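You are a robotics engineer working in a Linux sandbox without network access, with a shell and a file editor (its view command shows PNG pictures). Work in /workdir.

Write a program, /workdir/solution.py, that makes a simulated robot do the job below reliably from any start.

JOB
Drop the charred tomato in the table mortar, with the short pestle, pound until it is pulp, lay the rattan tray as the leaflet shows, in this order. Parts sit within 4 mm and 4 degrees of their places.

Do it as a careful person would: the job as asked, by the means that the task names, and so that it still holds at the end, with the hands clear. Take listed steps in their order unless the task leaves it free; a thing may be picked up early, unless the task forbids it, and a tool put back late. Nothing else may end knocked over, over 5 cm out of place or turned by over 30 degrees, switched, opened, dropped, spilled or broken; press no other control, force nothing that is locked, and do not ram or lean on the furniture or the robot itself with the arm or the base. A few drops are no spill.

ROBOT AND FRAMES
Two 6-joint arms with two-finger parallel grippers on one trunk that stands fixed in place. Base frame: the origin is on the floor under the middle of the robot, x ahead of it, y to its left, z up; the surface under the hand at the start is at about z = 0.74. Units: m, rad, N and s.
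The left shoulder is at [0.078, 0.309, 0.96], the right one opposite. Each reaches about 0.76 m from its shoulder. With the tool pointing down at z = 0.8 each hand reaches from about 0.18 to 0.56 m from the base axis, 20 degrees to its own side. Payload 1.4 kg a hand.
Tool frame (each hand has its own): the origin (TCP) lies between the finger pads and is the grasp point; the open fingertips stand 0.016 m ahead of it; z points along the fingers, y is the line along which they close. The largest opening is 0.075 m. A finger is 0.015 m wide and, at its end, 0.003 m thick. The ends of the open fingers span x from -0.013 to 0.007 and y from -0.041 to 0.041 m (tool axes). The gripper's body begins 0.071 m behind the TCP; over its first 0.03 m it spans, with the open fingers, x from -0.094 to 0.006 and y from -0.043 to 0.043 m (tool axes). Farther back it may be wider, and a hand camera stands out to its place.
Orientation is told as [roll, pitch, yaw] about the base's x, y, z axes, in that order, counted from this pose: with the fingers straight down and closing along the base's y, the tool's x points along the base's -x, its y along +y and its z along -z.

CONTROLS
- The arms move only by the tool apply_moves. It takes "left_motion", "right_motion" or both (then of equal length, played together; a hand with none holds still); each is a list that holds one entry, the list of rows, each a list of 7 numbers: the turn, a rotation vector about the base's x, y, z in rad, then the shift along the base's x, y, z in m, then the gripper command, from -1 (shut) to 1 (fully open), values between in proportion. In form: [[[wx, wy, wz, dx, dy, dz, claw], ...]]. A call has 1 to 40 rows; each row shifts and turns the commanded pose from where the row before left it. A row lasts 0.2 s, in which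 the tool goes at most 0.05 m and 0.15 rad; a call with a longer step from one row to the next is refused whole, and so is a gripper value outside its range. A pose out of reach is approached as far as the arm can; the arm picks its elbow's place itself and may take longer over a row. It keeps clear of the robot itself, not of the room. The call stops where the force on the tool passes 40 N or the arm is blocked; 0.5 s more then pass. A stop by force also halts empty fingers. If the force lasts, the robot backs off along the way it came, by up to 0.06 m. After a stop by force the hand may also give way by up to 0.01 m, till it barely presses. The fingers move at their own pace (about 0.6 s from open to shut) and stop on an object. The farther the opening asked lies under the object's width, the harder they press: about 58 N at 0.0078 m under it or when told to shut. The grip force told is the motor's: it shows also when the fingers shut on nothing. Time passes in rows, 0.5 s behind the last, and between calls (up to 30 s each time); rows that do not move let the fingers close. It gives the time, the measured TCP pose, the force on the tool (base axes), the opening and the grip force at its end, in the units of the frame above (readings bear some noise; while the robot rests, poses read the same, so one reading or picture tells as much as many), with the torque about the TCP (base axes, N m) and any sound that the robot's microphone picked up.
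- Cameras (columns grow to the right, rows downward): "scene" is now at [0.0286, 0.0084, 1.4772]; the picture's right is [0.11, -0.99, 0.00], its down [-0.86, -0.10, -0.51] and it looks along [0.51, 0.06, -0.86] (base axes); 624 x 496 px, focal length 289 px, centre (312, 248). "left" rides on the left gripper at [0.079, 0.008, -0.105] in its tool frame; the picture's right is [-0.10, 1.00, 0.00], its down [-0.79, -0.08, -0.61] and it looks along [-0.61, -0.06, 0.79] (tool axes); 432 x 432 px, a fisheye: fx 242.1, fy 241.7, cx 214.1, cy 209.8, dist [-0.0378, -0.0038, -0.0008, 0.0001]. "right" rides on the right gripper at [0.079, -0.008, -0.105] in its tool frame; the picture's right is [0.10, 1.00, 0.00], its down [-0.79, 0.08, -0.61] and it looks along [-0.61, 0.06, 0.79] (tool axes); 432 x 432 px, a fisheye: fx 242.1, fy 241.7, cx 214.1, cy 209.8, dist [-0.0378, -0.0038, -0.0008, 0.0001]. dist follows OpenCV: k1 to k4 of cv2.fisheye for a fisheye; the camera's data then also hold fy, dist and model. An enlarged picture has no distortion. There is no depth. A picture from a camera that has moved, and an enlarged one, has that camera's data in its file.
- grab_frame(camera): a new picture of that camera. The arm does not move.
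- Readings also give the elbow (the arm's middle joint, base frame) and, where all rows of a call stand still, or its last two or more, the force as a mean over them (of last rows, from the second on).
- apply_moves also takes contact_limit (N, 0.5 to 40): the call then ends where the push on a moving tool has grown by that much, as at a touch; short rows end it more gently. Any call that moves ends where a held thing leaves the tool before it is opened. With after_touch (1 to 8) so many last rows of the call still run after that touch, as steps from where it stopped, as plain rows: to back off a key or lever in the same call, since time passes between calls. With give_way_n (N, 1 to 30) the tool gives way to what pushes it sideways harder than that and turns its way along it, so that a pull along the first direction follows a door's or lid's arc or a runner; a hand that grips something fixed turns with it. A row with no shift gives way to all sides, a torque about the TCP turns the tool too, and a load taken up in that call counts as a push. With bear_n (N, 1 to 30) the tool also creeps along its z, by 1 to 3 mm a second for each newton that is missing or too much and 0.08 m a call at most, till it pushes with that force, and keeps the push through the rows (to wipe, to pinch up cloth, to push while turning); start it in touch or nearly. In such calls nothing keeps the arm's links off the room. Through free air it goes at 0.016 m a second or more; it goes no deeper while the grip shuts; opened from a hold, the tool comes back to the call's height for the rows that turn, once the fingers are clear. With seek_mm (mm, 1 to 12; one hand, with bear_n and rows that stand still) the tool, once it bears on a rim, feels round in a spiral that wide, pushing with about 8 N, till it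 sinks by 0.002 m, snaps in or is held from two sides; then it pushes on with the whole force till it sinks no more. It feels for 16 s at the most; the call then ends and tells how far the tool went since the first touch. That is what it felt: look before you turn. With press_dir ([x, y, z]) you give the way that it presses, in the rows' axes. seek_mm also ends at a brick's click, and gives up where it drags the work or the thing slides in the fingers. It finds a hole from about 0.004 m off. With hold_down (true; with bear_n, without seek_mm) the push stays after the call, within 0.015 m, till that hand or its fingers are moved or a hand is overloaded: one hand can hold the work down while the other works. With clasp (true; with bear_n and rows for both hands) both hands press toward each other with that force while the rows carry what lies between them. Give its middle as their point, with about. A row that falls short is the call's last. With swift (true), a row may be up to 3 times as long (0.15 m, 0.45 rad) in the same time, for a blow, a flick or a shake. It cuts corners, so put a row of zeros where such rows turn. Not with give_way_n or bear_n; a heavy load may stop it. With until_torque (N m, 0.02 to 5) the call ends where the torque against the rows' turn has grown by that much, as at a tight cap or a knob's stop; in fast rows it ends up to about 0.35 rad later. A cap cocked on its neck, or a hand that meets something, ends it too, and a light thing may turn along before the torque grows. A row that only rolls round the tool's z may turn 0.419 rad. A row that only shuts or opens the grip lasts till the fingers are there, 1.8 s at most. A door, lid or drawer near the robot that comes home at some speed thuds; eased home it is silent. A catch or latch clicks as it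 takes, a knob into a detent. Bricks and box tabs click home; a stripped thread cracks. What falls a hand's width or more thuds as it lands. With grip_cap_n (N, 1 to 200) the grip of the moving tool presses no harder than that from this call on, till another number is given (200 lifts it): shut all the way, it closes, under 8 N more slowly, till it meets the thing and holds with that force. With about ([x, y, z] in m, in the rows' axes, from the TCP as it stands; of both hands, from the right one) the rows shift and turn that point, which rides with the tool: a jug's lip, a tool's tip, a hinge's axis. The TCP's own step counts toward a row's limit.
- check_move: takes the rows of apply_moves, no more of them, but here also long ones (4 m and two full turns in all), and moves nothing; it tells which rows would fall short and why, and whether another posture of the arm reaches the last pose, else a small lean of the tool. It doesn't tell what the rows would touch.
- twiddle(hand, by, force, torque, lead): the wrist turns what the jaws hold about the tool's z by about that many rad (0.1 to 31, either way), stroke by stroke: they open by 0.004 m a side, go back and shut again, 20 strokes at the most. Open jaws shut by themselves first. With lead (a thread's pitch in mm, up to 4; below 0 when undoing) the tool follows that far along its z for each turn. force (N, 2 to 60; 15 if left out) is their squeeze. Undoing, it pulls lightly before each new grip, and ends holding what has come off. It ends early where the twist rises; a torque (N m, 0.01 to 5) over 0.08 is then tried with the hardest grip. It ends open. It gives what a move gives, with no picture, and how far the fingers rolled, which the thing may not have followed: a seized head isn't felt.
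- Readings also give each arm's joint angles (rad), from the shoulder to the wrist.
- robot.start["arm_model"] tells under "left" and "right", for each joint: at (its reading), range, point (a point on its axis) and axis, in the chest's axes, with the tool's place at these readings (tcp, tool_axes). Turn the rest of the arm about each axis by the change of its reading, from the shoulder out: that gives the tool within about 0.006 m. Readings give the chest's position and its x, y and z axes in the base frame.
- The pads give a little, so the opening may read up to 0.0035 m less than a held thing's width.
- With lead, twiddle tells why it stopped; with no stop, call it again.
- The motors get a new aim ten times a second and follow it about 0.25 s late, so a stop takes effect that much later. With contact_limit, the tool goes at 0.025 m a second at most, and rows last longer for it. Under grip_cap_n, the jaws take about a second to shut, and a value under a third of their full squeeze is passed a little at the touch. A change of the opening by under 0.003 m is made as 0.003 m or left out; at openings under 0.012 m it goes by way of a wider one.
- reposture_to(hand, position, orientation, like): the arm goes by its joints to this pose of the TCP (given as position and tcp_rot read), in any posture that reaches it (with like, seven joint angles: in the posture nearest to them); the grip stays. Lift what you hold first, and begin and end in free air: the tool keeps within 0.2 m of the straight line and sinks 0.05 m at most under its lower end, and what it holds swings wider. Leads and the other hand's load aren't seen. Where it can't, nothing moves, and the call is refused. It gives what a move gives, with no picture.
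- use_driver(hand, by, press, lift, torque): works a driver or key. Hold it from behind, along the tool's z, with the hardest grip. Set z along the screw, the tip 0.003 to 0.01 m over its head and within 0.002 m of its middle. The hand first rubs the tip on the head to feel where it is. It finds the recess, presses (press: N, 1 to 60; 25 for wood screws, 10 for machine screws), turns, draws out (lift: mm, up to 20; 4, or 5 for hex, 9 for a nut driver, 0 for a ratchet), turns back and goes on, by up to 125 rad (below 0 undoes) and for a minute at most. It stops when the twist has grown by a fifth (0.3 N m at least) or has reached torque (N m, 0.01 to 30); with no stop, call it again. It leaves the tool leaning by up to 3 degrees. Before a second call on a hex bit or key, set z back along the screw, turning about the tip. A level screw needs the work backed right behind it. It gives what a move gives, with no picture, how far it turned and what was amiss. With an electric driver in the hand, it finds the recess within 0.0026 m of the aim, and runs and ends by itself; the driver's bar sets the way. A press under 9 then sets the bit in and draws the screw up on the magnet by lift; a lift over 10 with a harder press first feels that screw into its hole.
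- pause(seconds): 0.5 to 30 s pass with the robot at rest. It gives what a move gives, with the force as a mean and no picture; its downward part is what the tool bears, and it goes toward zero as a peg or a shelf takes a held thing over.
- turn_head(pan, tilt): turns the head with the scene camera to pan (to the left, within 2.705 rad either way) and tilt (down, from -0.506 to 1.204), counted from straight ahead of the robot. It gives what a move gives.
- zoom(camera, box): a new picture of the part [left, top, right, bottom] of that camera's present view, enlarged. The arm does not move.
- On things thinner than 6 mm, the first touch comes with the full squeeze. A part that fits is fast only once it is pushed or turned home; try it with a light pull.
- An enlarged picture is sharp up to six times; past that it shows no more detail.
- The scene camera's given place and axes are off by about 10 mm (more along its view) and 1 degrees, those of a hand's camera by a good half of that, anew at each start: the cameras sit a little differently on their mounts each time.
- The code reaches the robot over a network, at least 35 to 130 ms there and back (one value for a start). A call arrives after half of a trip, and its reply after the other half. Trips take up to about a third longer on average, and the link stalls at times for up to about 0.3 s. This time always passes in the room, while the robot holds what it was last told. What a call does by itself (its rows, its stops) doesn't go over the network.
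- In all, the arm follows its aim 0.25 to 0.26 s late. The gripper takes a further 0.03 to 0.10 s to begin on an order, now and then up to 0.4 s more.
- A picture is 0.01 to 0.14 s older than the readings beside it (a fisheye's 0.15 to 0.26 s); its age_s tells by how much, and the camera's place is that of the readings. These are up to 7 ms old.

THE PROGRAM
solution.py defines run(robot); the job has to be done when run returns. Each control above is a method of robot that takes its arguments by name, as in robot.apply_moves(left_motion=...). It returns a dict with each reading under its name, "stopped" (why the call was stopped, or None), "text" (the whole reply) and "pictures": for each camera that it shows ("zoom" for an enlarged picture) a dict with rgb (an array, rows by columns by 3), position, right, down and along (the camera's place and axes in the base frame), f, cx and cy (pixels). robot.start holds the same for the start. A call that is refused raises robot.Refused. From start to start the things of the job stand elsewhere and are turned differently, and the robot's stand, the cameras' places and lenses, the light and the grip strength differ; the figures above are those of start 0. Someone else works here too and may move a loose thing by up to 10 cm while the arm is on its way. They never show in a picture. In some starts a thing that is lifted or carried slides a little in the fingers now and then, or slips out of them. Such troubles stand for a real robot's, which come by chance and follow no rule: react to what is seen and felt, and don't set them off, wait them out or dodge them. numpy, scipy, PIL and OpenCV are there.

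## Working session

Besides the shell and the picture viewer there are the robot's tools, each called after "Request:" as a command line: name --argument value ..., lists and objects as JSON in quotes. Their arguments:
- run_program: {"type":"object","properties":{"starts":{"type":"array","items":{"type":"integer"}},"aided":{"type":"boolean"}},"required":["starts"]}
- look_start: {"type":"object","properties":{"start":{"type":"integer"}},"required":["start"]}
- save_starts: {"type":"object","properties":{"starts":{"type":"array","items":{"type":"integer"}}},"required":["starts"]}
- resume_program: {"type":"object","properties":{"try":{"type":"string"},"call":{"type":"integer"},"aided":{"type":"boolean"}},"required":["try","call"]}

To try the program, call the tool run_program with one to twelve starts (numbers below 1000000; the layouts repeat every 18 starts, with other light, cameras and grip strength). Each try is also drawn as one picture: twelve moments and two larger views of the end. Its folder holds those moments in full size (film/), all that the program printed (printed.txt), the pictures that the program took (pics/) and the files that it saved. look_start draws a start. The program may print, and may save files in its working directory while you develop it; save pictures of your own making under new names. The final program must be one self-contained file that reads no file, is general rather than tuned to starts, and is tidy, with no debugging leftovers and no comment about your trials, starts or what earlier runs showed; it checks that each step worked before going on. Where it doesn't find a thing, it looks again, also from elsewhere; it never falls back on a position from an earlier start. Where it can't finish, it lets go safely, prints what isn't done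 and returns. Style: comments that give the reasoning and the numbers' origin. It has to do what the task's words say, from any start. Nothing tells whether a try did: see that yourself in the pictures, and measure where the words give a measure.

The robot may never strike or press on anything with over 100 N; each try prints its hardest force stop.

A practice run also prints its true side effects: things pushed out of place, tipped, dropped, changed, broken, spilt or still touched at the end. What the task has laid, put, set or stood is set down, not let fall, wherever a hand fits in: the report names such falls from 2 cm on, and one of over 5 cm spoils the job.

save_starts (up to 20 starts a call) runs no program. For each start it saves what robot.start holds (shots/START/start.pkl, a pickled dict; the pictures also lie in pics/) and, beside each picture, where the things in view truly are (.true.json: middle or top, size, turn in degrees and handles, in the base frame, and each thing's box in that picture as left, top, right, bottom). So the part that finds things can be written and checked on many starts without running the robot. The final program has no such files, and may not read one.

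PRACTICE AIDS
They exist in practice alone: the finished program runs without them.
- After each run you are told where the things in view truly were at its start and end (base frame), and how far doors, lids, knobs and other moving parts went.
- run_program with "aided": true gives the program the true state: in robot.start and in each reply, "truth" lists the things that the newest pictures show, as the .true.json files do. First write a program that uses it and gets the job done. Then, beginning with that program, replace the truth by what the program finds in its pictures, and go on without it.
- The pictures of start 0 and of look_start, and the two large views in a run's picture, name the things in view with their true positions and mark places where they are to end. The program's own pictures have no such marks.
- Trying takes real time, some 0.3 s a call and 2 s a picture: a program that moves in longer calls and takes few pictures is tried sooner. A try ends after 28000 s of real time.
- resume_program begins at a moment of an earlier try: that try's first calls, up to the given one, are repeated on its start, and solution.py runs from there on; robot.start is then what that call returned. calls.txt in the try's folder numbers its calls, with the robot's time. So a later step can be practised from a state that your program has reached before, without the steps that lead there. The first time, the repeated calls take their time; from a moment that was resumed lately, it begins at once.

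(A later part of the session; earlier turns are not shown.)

```bash
cd /workdir/dev; cat wrap.py build.py tools.py show.py ed.py x2.py
```

```text
# ======== development wrapper ========
import pickle, time, copy, traceback, os, glob
cv2.setNumThreads(1)
np.set_printoptions(precision=1, suppress=True, linewidth=200)
LOG = open('log.txt', 'w'); REC = open('rec.pkl', 'wb'); STATE = {'n': 0, 't': 0, 'job': None}
def log(*a): print(f"{STATE['n']:3d} {STATE['t']:.0f}", *a, file=LOG, flush=True)
def rec(kind, **k): pickle.dump(dict(kind=kind, n=STATE['n'], **k), REC); REC.flush()
def ser(t): return None if t is None else (t.kind, t.p.copy(), t.axes.copy())
def arm_state(a): return dict({k: copy.copy(v) for k, v in a.__dict__.items() if k not in ('robot', 'table', 'reading', 'load', 'hold', 'view')}, reading={k: v for k, v in a.reading.items() if k not in ('pictures', 'arm_model', 'truth')}, hold=ser(a.hold), load=a.table.things.index(a.load) if a.load in a.table.things else None)
def table_state(T): return dict(things=[ser(t) for t in T.things], mats=T.mats, stock=dict(T.stock), cam=(T.camera.p, T.camera.axes), cast=T.cast)
class Spy:
    def __init__(s, r): s.r = r; s.start = r.start; s.Refused = r.Refused
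    def __getattr__(s, name):
        def f(**k):
            o = getattr(s.r, name)(**k); STATE['n'] += 1; STATE['t'] = o.get('time', STATE['t'])
            rec('call', name=name, args=k, reply={a: b for a, b in o.items() if a != 'pictures'})
            extra = [l for l in o['text'].split('\n') if not l.startswith(('time', 'left_', 'right_', 'chest', 'head')) and l.strip()] if name == 'apply_moves' else []
            if o.get('stopped') or any(w in o['text'] for w in ('sound', 'heard', 'reach', 'thud')): log('  !!', o.get('stopped'), extra)
            return o
        return f
def around(owner, name):
    def deco(fn):
        orig = owner[name] if isinstance(owner, dict) else getattr(owner, name)
        w = lambda *a, **k: fn(orig, *a, **k)
        owner.__setitem__(name, w) if isinstance(owner, dict) else setattr(owner, name, w)
    return deco
G = globals()
@around(Arm, 'look')
def _(orig, a, *x, **k):
    before = dict(arm=arm_state(a), table=table_state(a.table)); p0, R0 = a.pose(); h0 = ser(a.hold)
    try: return orig(a, *x, **k)
    finally:
        p, R = a.pose(); rec('look', before=before, arm=arm_state(a), table=table_state(a.table), pose=(p, R))
        log('  look', (p - p0) * 1e3, np.degrees(rotvec(R @ R0.T)), *(['held', (a.hold.p - h0[1]) * 1e3, np.degrees(rotvec(a.hold.axes @ h0[2].T)), 'lean %.1f' % np.degrees(a.load.lean)] if h0 and a.hold else []))
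@around(Arm, 'calibrate')
def _(orig, a):
    m = a.mount[0]; orig(a); e = a.errors; log('calibrated', a.hand, len(a.sightings), 'mount', (a.mount[0] - m) * 1e3, np.degrees(e[:6]), e[12:15] * 1e3, np.degrees(e[15:18]))
@around(Arm, 'settle')
def _(orig, a, p, axes, tol, point=np.zeros(3), **k):
    off = lambda: (a.pose()[0] + a.pose()[1] @ point - p - axes @ point) * 1e3
    o = off(); n = STATE['n']; r = orig(a, p, axes, tol, point, **k); log('  settle', STATE['n'] - n, o, off(), 'ang %.1f' % np.degrees(norm(rotvec(a.pose()[1] @ axes.T)))); return r
@around(Arm, 'take_up')
def _(orig, a, t): orig(a, t); log('  gripped w %.1f f %.1f' % (a.read('grip_width') * 1e3, a.read('grip_force')))
@around(G, 'sight')
def _(orig, a, t, *x, **k): p = t.p; r = orig(a, t, *x, **k); log('  sight', t.kind, (t.p - p) * 1e3); return r
@around(G, 'pick')
def _(orig, a, t, pose, *x): log('PICK', a.hand, t.kind, t.p * 1e3, 'tilt %.0f' % np.degrees(np.arccos(-pose[1][2, 2]))); return orig(a, t, pose, *x)
@around(G, 'put')
def _(orig, a, place, *x): STATE['place'] = place; log(' PUT', place.p * 1e3); return orig(a, place, *x)
@around(G, 'let_go')
def _(orig, a, *x): log('  release off', (a.load.p - STATE.get('place', a.load).p) * 1e3, 'lean %.1f' % np.degrees(a.load.lean), 'F', a.read('ft_force')); return orig(a, *x)
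@around(Table, 'read_tray')
def _(orig, T, v): orig(T, v); rec('weave', rgb=v.rgb.astype(np.uint8), pose=(v.p, v.axes), focal=v.focal, centre=v.centre, tray=ser(T.tray)); log('tray', T.tray.p * 1e3, round(np.degrees(rotvec(T.tray.axes)[2]), 1), 'missing', T.missing())
@around(Table, 'review')
def _(orig, T, *x):
    before = table_state(T); old = {t: t.p for t in T.things}; n = STATE['n']; V = orig(T, *x)
    rec('review', first=n + 1, before=before, table=table_state(T), arms=[arm_state(a) for a in STATE['job'].arms], job={k: v for k, v in STATE['job'].__dict__.items() if isinstance(v, (bool, int, float))})
    log('review', *[f'{t.kind} {(t.p - old[t]) * 1e3}' for t in T.things if t in old and norm(t.p - old[t]) > 1e-3], *[f'LOST {t.kind}' for t in old if t not in T.things], *[f'NEW {t.kind} {t.p * 1e3} {np.degrees(t.lean):.0f}' for t in T.things if t not in old]); return V
@around(Job, '__init__')
def _(orig, j, r): orig(j, r); STATE['job'] = j
@around(Setback, '__init__')
def _(orig, s, m): orig(s, m); log('SETBACK', m)
@around(Arm, 'play')
def _(orig, a, rows, **k):
    orig(a, rows, **k)
    if k.get('swift'): log('  blow', (a.load.p - a.table.all('mortar')[0].p) * 1e3, a.read('ft_force'))
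@around(Job, 'lay')
def _(orig, j, kind):
    r = orig(j, kind)
    if r: log('DONE', kind, *[min(((t.p - pl.p) * 1e3 for t in j.table.all(kind)), key=norm) for pl in j.table.places(kind)])
    return r
def records(d):
    f = open(d + '/rec.pkl', 'rb'); out = []
    while True:
        try: out.append(pickle.load(f))
        except EOFError: return out
def restore(robot, d, n):
    """The job as it was at the review that ended with call n."""
    import json
    from PIL import Image
    R = records(d); s = [r for r in R if r['kind'] == 'review' and r['n'] == n][0]; w = [r for r in R if r['kind'] == 'weave' and r['n'] <= n][-1]
    robot.start = dict(robot.start, pictures={c: dict(json.load(open(f'{d}/pics/000_{c}.json')), rgb=np.array(Image.open(f'{d}/pics/000_{c}.png').convert('RGB'))) for c in ('scene', 'left', 'right')})
    open('parent.txt', 'w').write(d)
    j = Job(robot); T = j.table; t = s['table']; T.things = [Thing(*x) for x in t['things']]; T.tray = T.all('tray')[0]; T.mats, T.stock = t['mats'], t['stock']; T.camera.p, T.camera.axes = t['cam']
    v = View(dict(robot.start['pictures']['scene'], rgb=w['rgb']), T.cast); v.p, v.axes = w['pose']; v.focal, v.centre = w['focal'], w['centre']; T.read_tray(v)
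    for a, st in zip(j.arms, s['arms']): a.__dict__.update(st)
    j.__dict__.update(s['job'])
    return j
_run = G.get('run')
def run(robot):
    t0 = time.time(); c0 = time.process_time()
    try: G.get('experiment', _run)(Spy(robot))
    except Exception: log(traceback.format_exc()); print(traceback.format_exc()[-100:])
    log('end: real %.0f cpu %.0f' % (time.time() - t0, time.process_time() - c0))
import glob,sys
def source(): return ''.join(open(f).read() for f in sorted(glob.glob('/workdir/dev/src/*.py'))).rstrip()+'\n'
if __name__=='__main__':
    s=source(); open('/workdir/dev/sol.py','w').write(s)
    if len(sys.argv)>1:
        for f in sys.argv[1:]:
            if f!='final': s+='\n\n'+open(f).read()
        open('/workdir/solution.py','w').write(s)
import sys,os,json,glob,pickle,time
sys.path.insert(0,'/workdir/dev')
import build; open('/workdir/dev/sol.py','w').write(build.source())
import sol
from sol import *
from PIL import Image
np.set_printoptions(precision=2,suppress=True,linewidth=200)
KIND={'charred tomato':'tomato','table mortar':'mortar','short pestle':'pestle','rattan tray':'tray','rice basket':'basket','sticky rice ball':'rice ball','basket lid':'lid','round aubergine':'aubergine'}
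def pic(f):
    d=json.load(open(f.replace('.png','.json'))); d['rgb']=np.array(Image.open(f).convert('RGB')); return d
def true_things(T):
    if isinstance(T,int): T=json.load(open(f'/workdir/shots/{T%18}/pics/000_scene.true.json'))['things']
    L=[Thing(KIND[t['name']],[*t['centre'][:2],t['foot_top_z'][0]]) for t in T if t['name'] in KIND]
    return L+[Thing('cup',t.p) for t in L if t.kind=='pestle']
def mont(ims,cols,out='/tmp/a.png'):
    h=max(i.shape[0] for i in ims); w=max(i.shape[1] for i in ims); W=np.zeros((h*((len(ims)+cols-1)//cols),w*min(cols,len(ims)),3),np.uint8)
    for k,i in enumerate(ims): W[h*(k//cols):h*(k//cols)+i.shape[0],w*(k%cols):w*(k%cols)+i.shape[1]]=i if i.ndim==3 else i[...,None]
    Image.fromarray(W).save(out)
def draw(v,pts,scale=1.,img=None,col=(0,255,255),r=0):
    if img is None: img=cv2.resize(v.rgb.astype(np.uint8),None,fx=scale,fy=scale,interpolation=cv2.INTER_CUBIC)
    for u in np.round((np.asarray(pts)+0.5)*scale-0.5).astype(int):
        if abs(u).max()<9999: cv2.circle(img,tuple(int(x) for x in u),r,col,-1)
    return img
def rdir(r): return r if os.path.isdir(str(r)) else sorted(glob.glob(f'/workdir/runs/*{r}'))[-1]
def records(d):
    f=open(rdir(d)+'/rec.pkl','rb'); out=[]
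    while True:
        try: out.append(pickle.load(f))
        except Exception: return out
_P={}
def npic(d,n):
    d=rdir(d)
    if d not in _P: _P[d]=dict(zip([r['n'] for r in records(d) if r['kind']=='call' and r['name'] in('zoom','grab_frame')][::-1],sorted((f for f in glob.glob(d+'/pics/*.png') if '/000_' not in f),key=lambda f:-int(os.path.basename(f).split('_')[0]))))
    return pic(_P[d][n])
class Replay:
    Refused=KeyError
    def __init__(s,d,n,reading=None):
        s.d=rdir(d); s.n=n; root=open(s.d+'/parent.txt').read() if os.path.exists(s.d+'/parent.txt') else s.d; s.start=dict(reading or {},pictures={c:pic(f'{root}/pics/000_{c}.png') for c in ('scene','left','right')})
    def grab_frame(s,camera): s.n+=1; return {'pictures':{camera:npic(s.d,s.n-1)}}
    def zoom(s,camera,box): s.n+=1; return {'pictures':{'zoom':npic(s.d,s.n-1)}}
_W={}
def table_from(d,R,r,t,n,reading=None):
    T=Table(Replay(d,n,reading)); T.things=[Thing(*x) for x in t['things']]; T.tray=T.all('tray')[0]; T.mats,T.stock=t['mats'],t['stock']; T.camera.p,T.camera.axes=t['cam']
    w=[x for x in R if x['kind']=='weave' and x['n']<n][-1]
    if (d,w['n']) not in _W:
        v=View(dict(T.robot.start['pictures']['scene'],rgb=w['rgb']),T.cast); v.p,v.axes=w['pose']; v.focal,v.centre=w['focal'],w['centre']; _W.clear(); _W[d,w['n']]=Weave(v,Thing(*w['tray']))
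    T.weave=_W[d,w['n']]; return T
def arm_from(d,R,r,before=True):
    s=r['before'] if before else r; st=s['arm']; T=table_from(d,R,r,s['table'],r['n'],st['reading']); a=Arm(T.robot,T,st['hand']); a.__dict__.update({k:v for k,v in st.items() if k!='cast'}); a.sightings=list(a.sightings)
    a.hold=Thing(*st['hold']) if st['hold'] else None; a.load=T.things[st['load']] if st['load'] is not None else None; return a
def overlay(v,things,scale=1.,hi=None):
    im=draw(v,np.zeros((0,2)),scale)
    for t in things: draw(v,visible_outline(v,t,things)[1],scale,im,(255,0,255) if t is hi else (0,255,255),int(scale>1.6))
    return im
def look_view(d,R,r):
    a=arm_from(d,R,r,False); v=a.picture(); mask_gripper(v,a.read('grip_width')); p,ax=r['pose']; v.p,v.axes=p+ax@a.mount[0],ax@a.mount[1]; return a,v
def label(im,s): return cv2.putText(np.ascontiguousarray(im),str(s),(4,im.shape[0]-8),0,.6,(255,255,0),2)

if os.path.exists('/tmp/a.png') and 'KEEP' not in os.environ: os.remove('/tmp/a.png')
"""show.py scale cols run:n[,n..] ..."""
from tools import *
scale=float(sys.argv[1]); ims=[]
for arg in sys.argv[3:]:
    d,ns=arg.split(':'); R=records(d)
    for n in ns.split(','):
        raw=n.endswith('r'); n=int(n.rstrip('r'))
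        r=[r for r in R if r['kind']=='look' and r['n']==n]; rv=[r for r in R if r['kind']=='review' and r['first']<=n<=r['n']]
        if r and not raw: a,v=look_view(d,R,r[0]); im=overlay(v,a.table.things,scale,a.load)[:int(340*scale)]
        elif rv and not raw: T=table_from(d,R,rv[0],rv[0]['table'],n); v=T.picture(); im=overlay(v,T.things,scale*.692)
        else:
            im=npic(d,n)['rgb']; k=scale*432/im.shape[1]; im=cv2.resize(im,None,fx=k,fy=k,interpolation=cv2.INTER_CUBIC if k>1 else cv2.INTER_AREA)[:int(343*scale)]
        ims.append(label(im,n))
mont(ims,int(sys.argv[2]))
import glob
def sub(old,new,count=1):
    hits=[f for f in glob.glob('/workdir/dev/src/*.py') if old in open(f).read()]
    assert len(hits)==1,(len(hits),old[:80])
    s=open(hits[0]).read(); assert s.count(old)==count,(s.count(old),old[:80]); open(hits[0],'w').write(s.replace(old,new))
def span(a,b,new):
    """replace from a up to (not including) b; b None = end of file"""
    hits=[f for f in glob.glob('/workdir/dev/src/*.py') if a in open(f).read()]
    assert len(hits)==1,(len(hits),a[:80])
    s=open(hits[0]).read(); assert s.count(a)==1,a; i=s.index(a); j=len(s) if b is None else s.index(b,i+1); open(hits[0],'w').write(s[:i]+new+s[j:])
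def experiment(robot):
    j = restore(robot, '/workdir/runs/006_start1', 50); T = j.table; a = j.arms[1]
    pestle, mortar = T.all('pestle')[0], T.all('mortar')[0]; T.things.remove(T.all('tomato')[0]); T.stock['tomato'] = 0
    place = mortar.p + 0.05 * UP
    pick(a, pestle, plan(a, [pestle], place)[2])
    axes, _ = placing_stance(a, place)
    at = lambda h: holding_pose(a, mortar.p + h * UP, axes)
    a.travel(*at(0.1)); sight(a, mortar)
    for k in range(6):
        a.glide(*at(0.085)); a.settle(*at(0.085), 1.5 * MM, a.hold.p)
        for i in range(2):
            d = 0.05 if k < 1 else 0.07
            try:
                a.play([np.r_[0, 0, 0, 0, 0, -d], np.zeros(6)], swift=True)
            except Setback as e: log(e)
            log('blow', (pestle.p - mortar.p) * 1e3, a.read('ft_force'), [l for l in a.reading['text'].split('\n') if not l.startswith(('time', 'left', 'right', 'chest', 'head'))])
            a.follow(a.solve(*leg(a.pose(), at(0.088), 0.03)))
        sight(a, mortar); robot.zoom(camera='right', box=[116, 0, 316, 200])
```

```bash
cd /workdir/runs; ls 008_start0 008_start3; wc -l 008_*/log.txt; cat 008_start0/printed.txt | tail -30; tail -75 008_start0/log.txt | cut -c1-220
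```

```text
008_start0:
calls.txt
film
film.png
log.txt
pics
printed.txt
rec.pkl
solution.py

008_start3:
calls.txt
film
film.png
log.txt
pics
printed.txt
rec.pkl
solution.py
  236 008_start0/log.txt
  110 008_start1/log.txt
  389 008_start3/log.txt
  735 total
Looking again: the right arm was stopped: stopped in row 2 (right hand): the force on the tool passed its limit at 40 N (the readings are from after the stop); the commanded pose is now the measured one.
Looking again: the right arm was stopped: stopped in row 2 (right hand): the force on the tool passed its limit at 40 N (the readings are from after the stop); the commanded pose is now the measured one.
Trying again: the fingers missed the aubergine.
pped in row 4 (left hand): the held thing left the tool; the commanded pose is now the measured one

255 345   settle 1 [3.2 0.  4.3] [-0.7 -0.9 -1.9] ang 0.8
257 347   look [-1.4 -1.8  0.1] [ 0.   0.1 -0.1]
257 347   sight aubergine [ 0.3 -0.5  0. ]
259 349   settle 2 [-2.8 -2.   3.5] [ 0.1 -0.4 -1.5] ang 0.3
260 352   gripped w 51.4 f 17.8
260 352 SETBACK the fingers missed the aubergine
260 352  PUT [583.8 147.  808.5]
261 354   !! stopped in row 4 (left hand): the held thing left the tool; the commanded pose is now the measured one ["left joints allow a turn about the tool's z of: [2.094, -2.094]", 'stops so far: 2, the hardest at 40 
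261 354 SETBACK the left arm was stopped: stopped in row 4 (left hand): the held thing left the tool; the commanded pose is now the measured one
261 354 Traceback (most recent call last):
  File "solution.py", line 1515, in attempt
    if step(*arguments):
       ~~~~^^^^^^^^^^^^
  File "solution.py", line 1590, in <lambda>
    w = lambda *a, **k: fn(orig, *a, **k)
                        ~~^^^^^^^^^^^^^^^
  File "solution.py", line 1635, in _
    r = orig(j, kind)
  File "solution.py", line 1538, in lay
    return self.carry(things, empty[0])
           ~~~~~~~~~~^^^^^^^^^^^^^^^^^^
  File "solution.py", line 1485, in carry
    pick(arm, thing, pose)
    ~~~~^^^^^^^^^^^^^^^^^^
  File "solution.py", line 1590, in <lambda>
    w = lambda *a, **k: fn(orig, *a, **k)
                        ~~^^^^^^^^^^^^^^^
  File "solution.py", line 1613, in _
    def _(orig, a, t, pose, *x): log('PICK', a.hand, t.kind, t.p * 1e3, 'tilt %.0f' % np.degrees(np.arccos(-pose[1][2, 2]))); return orig(a, t, pose, *x)
                                                                                                                                     ~~~~^^^^^^^^^^^^^^^^
  File "solution.py", line 1340, in pick
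    raise Setback(f"the fingers missed the {thing.kind}")
<run_path>.Setback: the fingers missed the aubergine

During handling of the above exception, another exception occurred:

Traceback (most recent call last):
  File "solution.py", line 1658, in run
    try: G.get('experiment', _run)(Spy(robot))
         ~~~~~~~~~~~~~~~~~~~~~~~~~^^^^^^^^^^^^
  File "solution.py", line 1563, in run
    if not job.attempt(job.lay, kind, times=7):
           ~~~~~~~~~~~^^^^^^^^^^^^^^^^^^^^^^^^
  File "solution.py", line 1519, in attempt
    self.recover()
    ~~~~~~~~~~~~^^
  File "solution.py", line 1505, in recover
    put(arm, self.waypoints(arm.load.kind, Place(None, np.zeros(3)))[0])
    ~~~^^^^^^^^^^^^^^^^^^^^^^^^^^^^^^^^^^^^^^^^^^^^^^^^^^^^^^^^^^^^^^^^^
  File "solution.py", line 1590, in <lambda>
    w = lambda *a, **k: fn(orig, *a, **k)
                        ~~^^^^^^^^^^^^^^^
  File "solution.py", line 1615, in _
    def _(orig, a, place, *x): STATE['place'] = place; log(' PUT', place.p * 1e3); return orig(a, place, *x)
                                                                                          ~~~~^^^^^^^^^^^^^^
  File "solution.py", line 1366, in put
    arm.travel(*holding_pose(arm, place.p + (entry + HOVER) * UP, axes))
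    ~~~~~~~~~~^^^^^^^^^^^^^^^^^^^^^^^^^^^^^^^^^^^^^^^^^^^^^^^^^^^^^^^^^^
  File "solution.py", line 1139, in travel
    self.follow(self.route(self.pose(), (p, axes)), rest=2, **options)
    ~~~~~~~~~~~^^^^^^^^^^^^^^^^^^^^^^^^^^^^^^^^^^^^^^^^^^^^^^^^^^^^^^^
  File "solution.py", line 1100, in follow
    self.play(rows + [np.zeros(6)] * rest, **options)
    ~~~~~~~~~^^^^^^^^^^^^^^^^^^^^^^^^^^^^^^^^^^^^^^^^
  File "solution.py", line 1590, in <lambda>
    w = lambda *a, **k: fn(orig, *a, **k)
                        ~~^^^^^^^^^^^^^^^
  File "solution.py", line 1631, in _
    orig(a, rows, **k)
    ~~~~^^^^^^^^^^^^^^
  File "solution.py", line 1090, in play
    raise Setback(f"the {self.hand} arm was stopped: {self.reading['stopped']}")
<run_path>.Setback: the left arm was stopped: stopped in row 4 (left hand): the held thing left the tool; the commanded pose is now the measured one

261 354 end: real 768 cpu 40
```

```bash
cd /workdir/runs; head -168 008_start0/log.txt | cut -c1-150
```

```text
  8 6 tray [524.4  45.2 740. ] -0.4 missing ['aubergine']
 16 25 calibrated left 4 mount [ 3.2 -2.9 -2.3] [ 1.6 -1.4  1.1 -0.2 -2.9  1.9] [-12.4   5.9   0.8] [ 0.5 -0.4  0.1]
 25 46 calibrated right 4 mount [ 1.5 -8.1 -5.3] [ 0.5 -0.6  0.1 -1.6 -0.1 -4. ] [-16.1   1.5   0.6] [-0.2 -0.2  0. ]
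 31 52 review NEW aubergine [ 623.3 -359.5  745. ] 0
 31 52 PICK right tomato [ 533.3 -270.6  745. ] tilt 15
 33 59   look [-1.4 -1.7  0.5] [-0.   0.1 -0.6]
 33 59   sight tomato [ 0.9 -1.4  0. ]
 34 60   settle 1 [-2.2 -1.6  4.1] [-0.6 -0.6 -1.4] ang 0.5
 36 62   look [-0.5 -0.4 -0.4] [ 0.5 -0.5 -0.2]
 36 62   sight tomato [-0.4 -0.2  0. ]
 37 63   settle 1 [1.5 0.3 2.4] [ 0.1 -0.2 -0.6] ang 0.4
 38 66   gripped w 45.5 f 5.9
 40 68   look [ 0.4  0.9 -0.3] [-0.6  0.4  0.1] held [-1.6  0.3  2.7] [ 0.  0. -0.] lean 1.4
 40 68  PUT [ 394.2 -231.9  763. ]
 42 72   look [ 0.1 -0.4  2.3] [0.7 0.2 0.6] held [-1.1  0.3  0.9] [-1.  -0.1  0.3] lean 2.1
 42 72   sight mortar [-0.3  0.2  0. ]
 44 74   settle 1 [ 0.6 -1.4 -0.9] [-0.2 -0.3 -1.1] ang 0.4
 45 74   look [-0.2  0.1 -0.2] [ 0. -0.  0.] held [-1.6  0.   4.6] [ 0.4  1.  -0.1] lean 1.0
 45 74   sight mortar [-0.4  0.1  0. ]
 46 76   settle 1 [ 2.8  0.2 -5.3] [ 0.3  0.2 -1. ] ang 0.7
 47 76   look [-0.  -0.4  0.3] [-0.1 -0.  -0. ] held [ 1.2 -0.1 -2.5] [-0.4  0.4  0.2] lean 1.0
 47 76   sight mortar [-0.   0.1  0. ]
 51 80   settle 4 [-1.5 -0.8  1.4] [ 0.  -0.   0.3] ang 0.2
 52 80   look [-0.1  0.5 -0.2] [-0.1  0.1  0.1] held [ 0.8  0.1 -2.4] [-0.8 -0.8  0.3] lean 1.1
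 52 80   sight mortar [-0.1  0.   0. ]
 53 82   settle 1 [-1.4  0.2  2.1] [-0.4  0.2  0.8] ang 0.8
 54 85   release off [ 2.8  0.6 15.8] lean 0.4 F [ 1.4 -0.2  0.2]
 60 92 review tomato [-1.1 -1.  -0. ] aubergine [-1.5  1.3 -0. ]
 60 92 DONE tomato [ 1.4 -0.   0. ]
 60 92 PICK right pestle [ 522.6 -189.1  745. ] tilt 12
 62 97   look [ 0.7 -0.5 -1. ] [-0.1 -0.5 -0.3]
 62 97   sight pestle [-1.3 -0.2  0. ]
 63 98   settle 1 [ 2.7 -2.1 -1.7] [ 0.3 -0.5 -3.7] ang 0.5
 65 100   look [ 0.9 -0.1  0.2] [-0.   0.1 -0. ]
 65 100   sight pestle [0.5 0.2 0. ]
 66 102   settle 1 [1.2 0.1 6. ] [-0.4 -0.1 -0.5] ang 0.2
 67 104   gripped w 22.7 f 57.7
 69 106   look [-0.5  0.3 -0.5] [ 0.1 -0.2  0. ] held [-1.7  0.3  1.4] [-0.1 -0.1  0. ] lean 0.4
 71 110   look [-1.3  1.1 -0.4] [ 0.  -0.1  0.3] held [-0.6 -0.  -1.9] [-0.1 -1.8  0.1] lean 1.4
 71 110   sight mortar [-0.5 -0.1  0. ]
 72 111   settle 1 [-3.8  1.4  5.9] [ 0.2 -0.3  1.3] ang 0.8
 73 112   blow [15.1  1.3 45.5] [ 1.8  0.1 14.2]
 74 114   settle 0 [-1.6 -0.9  0.2] [-1.6 -0.9  0.2] ang 0.5
 75 115   !! stopped in row 2 (right hand): the force on the tool passed its limit at 40 N (the readings are from after the stop); the commanded pose 
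 75 115 SETBACK the right arm was stopped: stopped in row 2 (right hand): the force on the tool passed its limit at 40 N (the readings are from after 
 79 118 review
 81 122   look [ 0.2 -1.3  0.3] [ 0.  -0.1 -0.2] held [ 7.   0.2 -3.2] [-0.1  4.3 -0. ] lean 4.1
 81 122   sight mortar [-0.7 -0.3  0. ]
 82 124   settle 1 [-3.8 -1.6  9. ] [-1.8 -0.9 -3.1] ang 2.5
 83 125   blow [10.6  1.6 44.9] [-0.8 -0.7 13.6]
 84 126   settle 0 [ 0.6  0.3 -2.1] [ 0.6  0.3 -2.1] ang 0.4
 85 127   !! stopped in row 2 (right hand): the force on the tool passed its limit at 40 N (the readings are from after the stop); the commanded pose 
 85 127 SETBACK the right arm was stopped: stopped in row 2 (right hand): the force on the tool passed its limit at 40 N (the readings are from after 
 89 131 review
 91 135   look [-0.4 -0.2 -0. ] [0. 0. 0.] held [16.7  0.4 -6. ] [-0.4  8.6  0.2] lean 8.2
 91 135   sight mortar [-0.5 -0.2  0. ]
 93 138   settle 2 [-14.3  -3.6   8.8] [ 0.3 -0.5  1.8] ang 2.4
 94 139   blow [ 0.1 -0.2 18.3] [ 0.4  0.4 -0.1]
 96 141  PUT [ 522.4 -188.9  745. ]
 98 144   look [ 0.7  0.5 -0.5] [-0.   0.  -0.2] held [-0.1 -0.1  1.1] [ 0.1  1.5 -0.2] lean 1.8
 98 144   sight cup [0.4 0.6 0. ]
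103 150   settle 4 [-1.5 -0.6 -5.9] [-0.3  0.3 -0.8] ang 0.2
104 150   look [-0.3  0.5 -0.2] [-0.   0.   0.1] held [0.4 0.  0.2] [ 0.   0.9 -0.1] lean 0.9
104 150   sight cup [-0.1 -0.2  0. ]
105 152   settle 1 [-0.9  0.9 -1.3] [-0.5  0.2  0.1] ang 0.5
106 152   look [0.  0.6 0. ] [0.1 0.  0.1] held [-0.   0.   0.1] [ 0.   0.2 -0. ] lean 0.7
106 152   sight cup [-0.  0.  0.]
107 154   release off [2.9 1.1 5.3] lean 0.6 F [ 0.8 -0.1  0.6]
113 162 review pestle [-3.  -1.1  0. ]
114 162 PICK right mortar [ 393.6 -231.7  745. ] tilt 37
116 167   look [-0.5 -0.8  1.4] [0.  0.5 0.2]
116 167   sight mortar [-0.5 -0.1  0. ]
117 169   settle 1 [ 3.7 -0.5  4.4] [-0.8 -0.6 -0.7] ang 0.3
119 170   look [-0.3  0.8 -0.6] [-0.4 -0.5 -0.3]
119 170   sight mortar [-0.7  0.3  0. ]
121 173   settle 2 [0.5 1.1 0.9] [-0.   0.  -0.4] ang 0.4
122 175   gripped w 10.9 f 57.9
124 177   look [-1.4  3.2  1.6] [0.3 1.9 0.8] held [-2.2 -2.6  1.2] [ 1.9 -1.5 -1.7] lean 4.6
124 177  PUT [524.4  45.2 808.5]
126 182   look [ 2.1 -4.2 -2.1] [-0.1 -1.7 -0.6] held [ 4.3  1.3 -6.3] [3.2 3.2 1.5] lean 3.6
126 182   sight tray [0. 0. 0.]
132 189   settle 5 [-7.  -4.6 -9.6] [ 0.1  0.3 -0.2] ang 0.6
133 189   look [-1.8  1.4 -1.1] [-0.1  0.1  0.3] held [-1.4 -0.7  0.9] [-0.9 -0.6 -0.6] lean 0.6
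133 189   sight tray [0. 0. 0.]
141 197   settle 8 [ 0.1  2.4 -1. ] [-0.1  0.2 -0.2] ang 0.1
142 197   look [ 0.4 -0.2  0.7] [ 0.1 -0.   0. ] held [-1.1 -0.6  1. ] [-0.4 -0.5 -0.7] lean 0.4
142 197   sight tray [0. 0. 0.]
145 201   settle 3 [1.9 0.5 0.4] [0.6 0.1 1. ] ang 0.2
146 201   look [ 0.1 -0.6 -0.4] [-0.   0.  -0.2] held [ 0.3  0.1 -0.2] [0.1 0.2 0.1] lean 0.0
146 201   sight tray [0. 0. 0.]
147 203   release off [1.2 1.3 5.7] lean 0.4 F [-0.4  0.5 -4.4]
153 211 review mortar [ 2.  -0.5 -0. ]
153 211 PICK left mortar [527.6  45.9 808.5] tilt 37
155 216   look [-0.3 -0.1  0.8] [-0.3  0.3 -0.2]
155 216   sight mortar [0.3 1.1 0. ]
155 216   settle 0 [ 0.4 -0.8  4.4] [ 0.4 -0.8  4.4] ang 0.4
157 219   look [ 0.3 -0.1 -0. ] [ 0. -0. -0.]
157 219   sight mortar [-0.4  0.3  0. ]
159 221   settle 2 [-0.5 -1.7  2.8] [ 0.3  0.1 -0.9] ang 0.2
160 224   gripped w 10.1 f 57.7
162 225   look [-1.  -1.4 -1.1] [ 0.2  0.1 -0.2] held [ 2.7 -3.2 -5.3] [ 6.6  1.5 -0.1] lean 6.6
162 225  PUT [524.4  45.2 808.5]
164 228   look [0.8 1.2 0.5] [-0.   0.   0.1] held [-0.3 -0.4  0.6] [-0.4 -0.  -0.5] lean 4.0
164 228   sight tray [0. 0. 0.]
173 238   settle 8 [ -0.2   2.6 -10.7] [-0.5  0.9 -0.6] ang 0.1
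174 238   look [-1.3 -2.1 -0.9] [ 0.   0.1 -0.2] held [-0.2  0.  -0.1] [ 0.  -0.1  0. ] lean 0.1
174 238   sight tray [0. 0. 0.]
178 243   settle 4 [-1.9 -1.1 -1.3] [-0.1 -0.6  0.9] ang 0.1
179 243   look [-0.2 -0.2  0.3] [-0.  -0.1 -0.1] held [-1.3 -1.3  1.3] [-0.4 -0.5 -1.1] lean 0.6
179 243   sight tray [0. 0. 0.]
181 245   settle 2 [ 0.7 -2.8  1.1] [0.6 0.2 0.9] ang 0.4
182 245   look [ 0.1 -0.2 -0.2] [ 0. -0. -0.] held [-0.  -0.1  0.1] [-0.  -0.  -0.1] lean 0.3
182 245   sight tray [0. 0. 0.]
183 247   release off [ 2.  -0.8  6.2] lean 0.6 F [ 0.4 -0.5 -4.1]
189 255 review mortar [ 1.2 -0.7 -0. ]
189 255 PICK left mortar [527.6  43.7 808.5] tilt 37
191 260   look [1.5 2.6 1.4] [-0.2 -0.1  0.3]
191 260   sight mortar [0.2 1.1 0. ]
191 260   settle 0 [2.4 0.2 4.5] [2.4 0.2 4.5] ang 1.0
193 263   look [-0.1 -0.5  0. ] [-0.2 -0.1 -0.1]
193 263   sight mortar [0.2 0.2 0. ]
194 264   settle 1 [ 0.1 -1.   2.8] [-0.4 -0.2 -0.6] ang 0.2
195 267   gripped w 10.1 f 58.4
197 268   look [-0.7 -1.1 -1.3] [ 0.4  0.3 -0.2] held [ 5.  -5.4 -6.9] [8.4 2.5 0.8] lean 8.1
197 268  PUT [524.4  45.2 808.5]
199 271   look [0.8 1.3 0.7] [-0.  -0.1  0.3] held [-0.2 -0.   0.7] [-0.7  0.2 -0.6] lean 3.4
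199 271   sight tray [0. 0. 0.]
208 281   settle 8 [-5.5  6.3 -8.6] [-1.6  0.6 -2.5] ang 0.3
209 281   look [-1.5 -2.8 -0.7] [-0.   0.2 -0.3] held [-0.8  0.1  0.5] [-0.3 -0.4 -0.2] lean 0.3
209 281   sight tray [0. 0. 0.]
212 285   settle 3 [-2.7 -2.4 -3.2] [ 0.1 -0.4  0.8] ang 0.4
213 285   look [ 0.2  0.3 -0.1] [ 0.  -0.1 -0. ] held [-1.6 -1.3  1.7] [-0.9 -0.7 -1.2] lean 0.9
213 285   sight tray [0. 0. 0.]
216 289   settle 3 [ 1.8 -2.4  0.3] [0.2 0.4 0.5] ang 0.3
217 289   look [0.6 1.3 0.4] [0.  0.  0.2] held [ 0.2 -0.2 -0.1] [0.2 0.1 0. ] lean 0.0
217 289   sight tray [0. 0. 0.]
218 290   settle 1 [0.5 1.5 0.8] [0.4 0.5 0.4] ang 0.2
219 292   release off [ 1. -0.  2.] lean 0.1 F [-0.6  0.4 -3.9]
225 299 tray [523.9  45.3 740. ] -0.5 missing []
227 299 review mortar [ 1.2  0.4 -0. ]
227 299 DONE mortar [2.6 0.2 0. ]
227 299 PICK right aubergine [ 619.  -282.8  745. ] tilt 24
229 307   look [-0.3 -0.1  2.2] [ 0.1  0.2 -0.4]
229 307   sight aubergine [-1.4  0.3  0. ]
230 308   settle 1 [ 2.4 -1.9  6.8] [-0.6  0.1 -2.5] ang 0.3
232 310   look [0.7 0.2 0.1] [-0.2 -0.3 -0.3]
232 310   sight aubergine [1.  0.1 0. ]
235 313   settle 3 [2.1 0.6 3.7] [-0.   0.2 -0.7] ang 0.3
236 317   gripped w 35.0 f 12.0
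238 318   look [ 0.3  1.1 -0.3] [0.1 0.  0.3] held [-0.7  1.5  1.3] [ 0.  0. -0.] lean 0.8
238 318  PUT [405.9  46.4 808.5]
240 324   look [ 0.5 -1.6 -0.3] [ 0.  -0.5 -0. ] held [ 1.4 -1.1 -0.7] [-0.1 -0.2  0.1] lean 1.1
240 324   sight tray [0. 0. 0.]
244 329   settle 3 [-0.6 -1.6 -0.8] [0.5 0.3 0.4] ang 0.3
245 329   look [-0.5  0.5  0.4] [0.1 0.2 0.2] held [ 0.5 -0.2 -0.7] [-0.1  0.1  0. ] lean 0.5
245 329   sight tray [0. 0. 0.]
246 331   release off [-0.3  1.2  2.1] lean 0.4 F [-0.1  0.1  0.6]
252 339 review aubergine [-0.1 -1.  -0. ]
252 339 PICK left aubergine [405.5  46.5 808.5] tilt 24
254 344   look [0.7 1.6 0.9] [-0.4 -0.6  0.1]
254 344   sight aubergine [-0.2  1.   0. ]
255 345   settle 1 [3.2 0.  4.3] [-0.7 -0.9 -1.9] ang 0.8
257 347   look [-1.4 -1.8  0.1] [ 0.   0.1 -0.1]
257 347   sight aubergine [ 0.3 -0.5  0. ]
259 349   settle 2 [-2.8 -2.   3.5] [ 0.1 -0.4 -1.5] ang 0.3
260 352   gripped w 51.4 f 17.8
260 352 SETBACK the fingers missed the aubergine
260 352  PUT [583.8 147.  808.5]
```

```bash
cd /workdir/dev; grep -n "look" ../runs/008_start0/log.txt | tail -8 | cut -c1-40; python show.py 1.6 2 008_start0:254,257,254r,257r
```

```text
135:217 289   look [0.6 1.3 0.4] [0.  0.
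143:229 307   look [-0.3 -0.1  2.2] [ 0.
146:232 310   look [0.7 0.2 0.1] [-0.2 -
150:238 318   look [ 0.3  1.1 -0.3] [0.1
152:240 324   look [ 0.5 -1.6 -0.3] [ 0.
155:245 329   look [-0.5  0.5  0.4] [0.1
160:254 344   look [0.7 1.6 0.9] [-0.4 -
163:257 347   look [-1.4 -1.8  0.1] [ 0.
```

View /tmp/a.png

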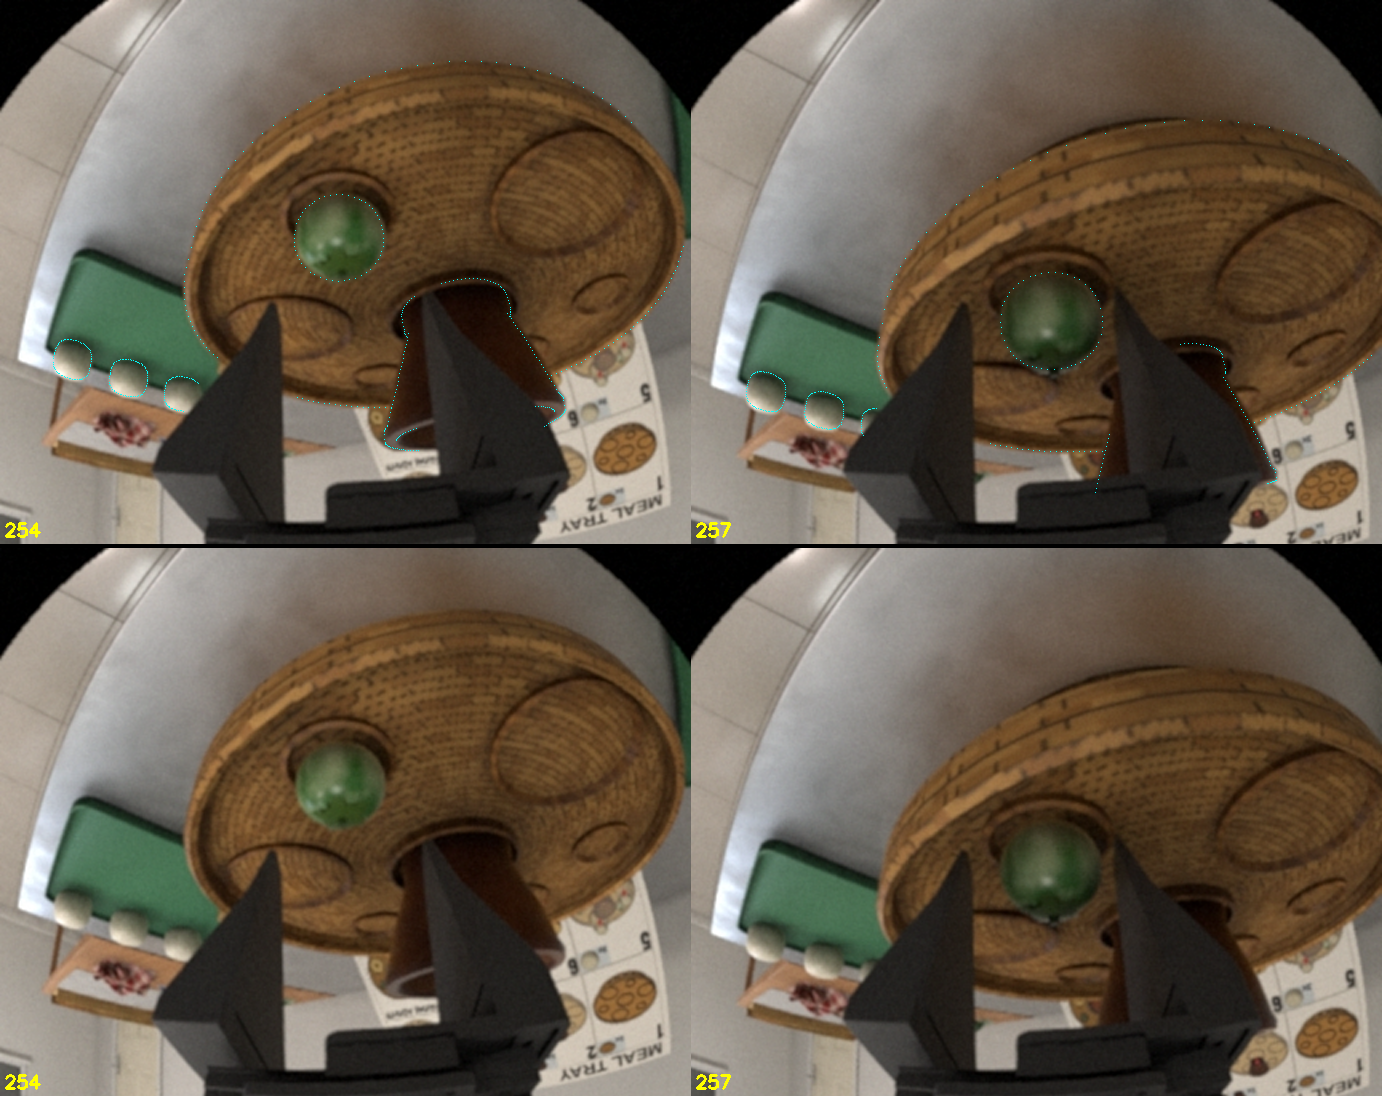

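```bash
cd /workdir/runs; grep -v "settle\|  sight\|  look" 008_start3/log.txt | head -100 | cut -c1-200
```

```text
  7 4 tray [413.6 110.1 740. ] -2.6 missing []
 15 21 calibrated left 4 mount [ 4.2  4.3 -8. ] [ 0.3 -1.  -1.9 -3.2  1.4 -2.3] [-21.4  11.2  -7. ] [ 0.6 -0.4  0. ]
 24 42 calibrated right 4 mount [-3.8 -5.1 -1.1] [ 1.6 -0.5  0.5 -0.9 -3.1  1.2] [ 5.2 16.7  1.5] [-0.1 -0.1  0.1]
 28 49 review
 28 49 PICK right tomato [ 459.6 -223.8  745. ] tilt 15
 36 63   gripped w 45.9 f 6.2
 38 65  PUT [ 316.6 -199.9  763. ]
 48 78   release off [ 0.6  0.6 13.7] lean 0.6 F [-0.2 -0.1  0.5]
 54 85 review tomato [ 0.8 -0.6  0. ]
 54 85 DONE tomato [2.3 0.2 0. ]
 54 85 PICK right pestle [ 439.7 -144.   745. ] tilt 9
 61 97   gripped w 22.6 f 51.2
 67 105   blow [17.5  4.5 41.4] [-2.4  0.4 15.8]
 69 107   blow [ 7.8  2.7 34.9] [ 2.5 -0.4 10.8]
 73 112   !! stopped in row 2 (right hand): the force on the tool passed its limit at 40 N (the readings are from after the stop); the commanded pose is now the measured one ["right joints allow a tur
 73 112 SETBACK the right arm was stopped: stopped in row 2 (right hand): the force on the tool passed its limit at 40 N (the readings are from after the stop); the commanded pose is now the measured 
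 77 115 review
 81 122   blow [32.5  9.1 39.9] [ 0.5 -0.4 10.3]
 84 125   blow [ 1.6  1.9 20.6] [ 0.1 -0.6 -0.5]
 86 128  PUT [ 439.8 -143.7  745. ]
 98 142   release off [2.8 0.  3.6] lean 0.6 F [ 0.   0.5 -0.1]
104 150 review pestle [-2.9 -1.5 -0. ]
105 150 PICK left mortar [ 315.6 -199.9  745. ] tilt 37
115 166   gripped w 10.2 f 51.1
117 168  PUT [413.6 110.1 808.5]
125 179   release off [ 2.4 -2.1  4.6] lean 0.6 F [ 1.9 -1.  -4. ]
131 186 review mortar [ 1.3  1.  -0. ]
131 186 PICK left mortar [417.3 109.  808.5] tilt 37
145 205   gripped w 11.2 f 51.1
147 207  PUT [413.6 110.1 808.5]
162 222   release off [2.  0.1 2.5] lean 0.3 F [ 1.   0.9 -3.6]
168 229 tray [413.1 110.6 740. ] -2.6 missing []
170 229 review mortar [ 0.7 -0.8 -0. ]
170 229 PICK left mortar [416.3 109.4 808.5] tilt 37
179 244   gripped w 10.9 f 50.8
181 246  PUT [413.1 110.6 808.5]
194 259   release off [ 1.4 -0.6  5.6] lean 0.7 F [-0.5 -0.9 -4.5]
200 267 review mortar [ 0.9 -1.2 -0. ]
200 267 DONE mortar [ 2.3 -1.8 -0. ]
200 267 PICK right aubergine [ 545.4 -226.8  745. ] tilt 18
211 286   gripped w 35.3 f 9.6
213 288  PUT [295.2 115.9 808.5]
225 304   release off [0.6 1.5 3.8] lean 0.3 F [-0.6 -0.9 -0.5]
231 312 review aubergine [-1.1 -0.8 -0. ] rice ball [-8.4 76.  -0. ]
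231 312 PICK left aubergine [294.7 116.5 808.5] tilt 21
238 324   !! stopped in row 4 (left hand): the held thing left the tool; the commanded pose is now the measured one ["left joints allow a turn about the tool's z of: [2.094, -2.094]", 'stops so far: 1
238 324 SETBACK the left arm was stopped: stopped in row 4 (left hand): the held thing left the tool; the commanded pose is now the measured one
244 329 review LOST aubergine
253 351 PICK right aubergine [ 556.  -300.9  745. ] tilt 18
263 369   gripped w 34.7 f 12.9
265 370  PUT [295.2 115.9 808.5]
277 387   release off [-0.2  1.   5.2] lean 0.6 F [ 0.6  0.7 -0.3]
285 395 review aubergine [-0.6 -1.6  0. ]
288 404 PICK left aubergine [294.4 115.4 808.5] tilt 21
289 408   !! None ["left joints allow a turn about the tool's z of: [2.094, -2.094]", 'heard: thud, thud', 'stops so far: 1, the hardest at 40 N']
297 417   gripped w 34.4 f 11.8
299 419  PUT [476.7 210.  808.5]
306 429   release off [ 2.4 -0.1  3. ] lean 0.3 F [-0.7 -0.3 -0.1]
312 437 review aubergine [-1.7 -0.3  0. ] basket [ 7.7 -2.4 -0. ]
312 437 PICK right aubergine [ 535.5 -152.5  745. ] tilt 18
325 457   gripped w 34.1 f 12.4
327 458  PUT [467.4   5.8 808.5]
332 466   release off [ 0.  -0.2 -0.6] lean 0.3 F [3.  1.2 0. ]
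338 474 tray [412.9 110.9 740. ] -2.5 missing []
342 474 review aubergine [-2.2  0.4  0. ] LOST aubergine
351 496 SETBACK no aubergine is to be seen
356 496 review
365 518 SETBACK no aubergine is to be seen
370 518 review
379 540 SETBACK no aubergine is to be seen
384 540 review
393 562 SETBACK no aubergine is to be seen
398 562 review
407 584 PICK left basket [416.  441.5 745. ] tilt 27
415 596   gripped w 4.7 f 26.4
417 598  PUT [525.8 106.  808.5]
428 612   release off [1.7 0.4 1.5] lean 0.2 F [-1.7  0.2  0.1]
436 619 review
445 641 PICK left basket [527.7 430.8 745. ] tilt 27
454 655   gripped w 4.3 f 24.3
456 656  PUT [360.7 211.1 808.5]
462 665   release off [ 0.1 -0.8  1.7] lean 0.1 F [0.4 0.6 0.8]
470 672 review basket [ 0.3 -1.4 -0. ]
479 693 PICK left basket [311.9 449.8 745. ] tilt 27
487 705   gripped w 4.3 f 26.9
489 706  PUT [352.1  15.6 808.5]
497 718   release off [-1.5 -0.2  2.4] lean 0.1 F [ 0.4 -0.3 -0.7]
505 726 review
514 748 DONE basket [ 2.4 -0.1 -0. ] [ 0.4 -2.3 -0. ] [-1.5 -0.4  0. ]
514 748 PICK right rice ball [ 390. -325.  745.] tilt 36
522 760   gripped w 51.2 f 6.0
524 762  PUT [528.2 105.9 821.5]
539 780   release off [-1.2 -1.8 32.2] lean 0.6 F [ 2.5  0.8 -0.5]
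547 788 review LOST basket LOST rice ball
556 814 PICK right rice ball [ 465.5 -236.8  745. ] tilt 33
558 819 SETBACK the rice ball is not where it was
564 823 review rice ball [55.9 30.3 -0. ]
573 849 PICK right rice ball [ 521.5 -206.5  745. ] tilt 33
575 853 SETBACK the rice ball is not where it was
581 857 review rice ball [27.8 55.4 -0. ]
```

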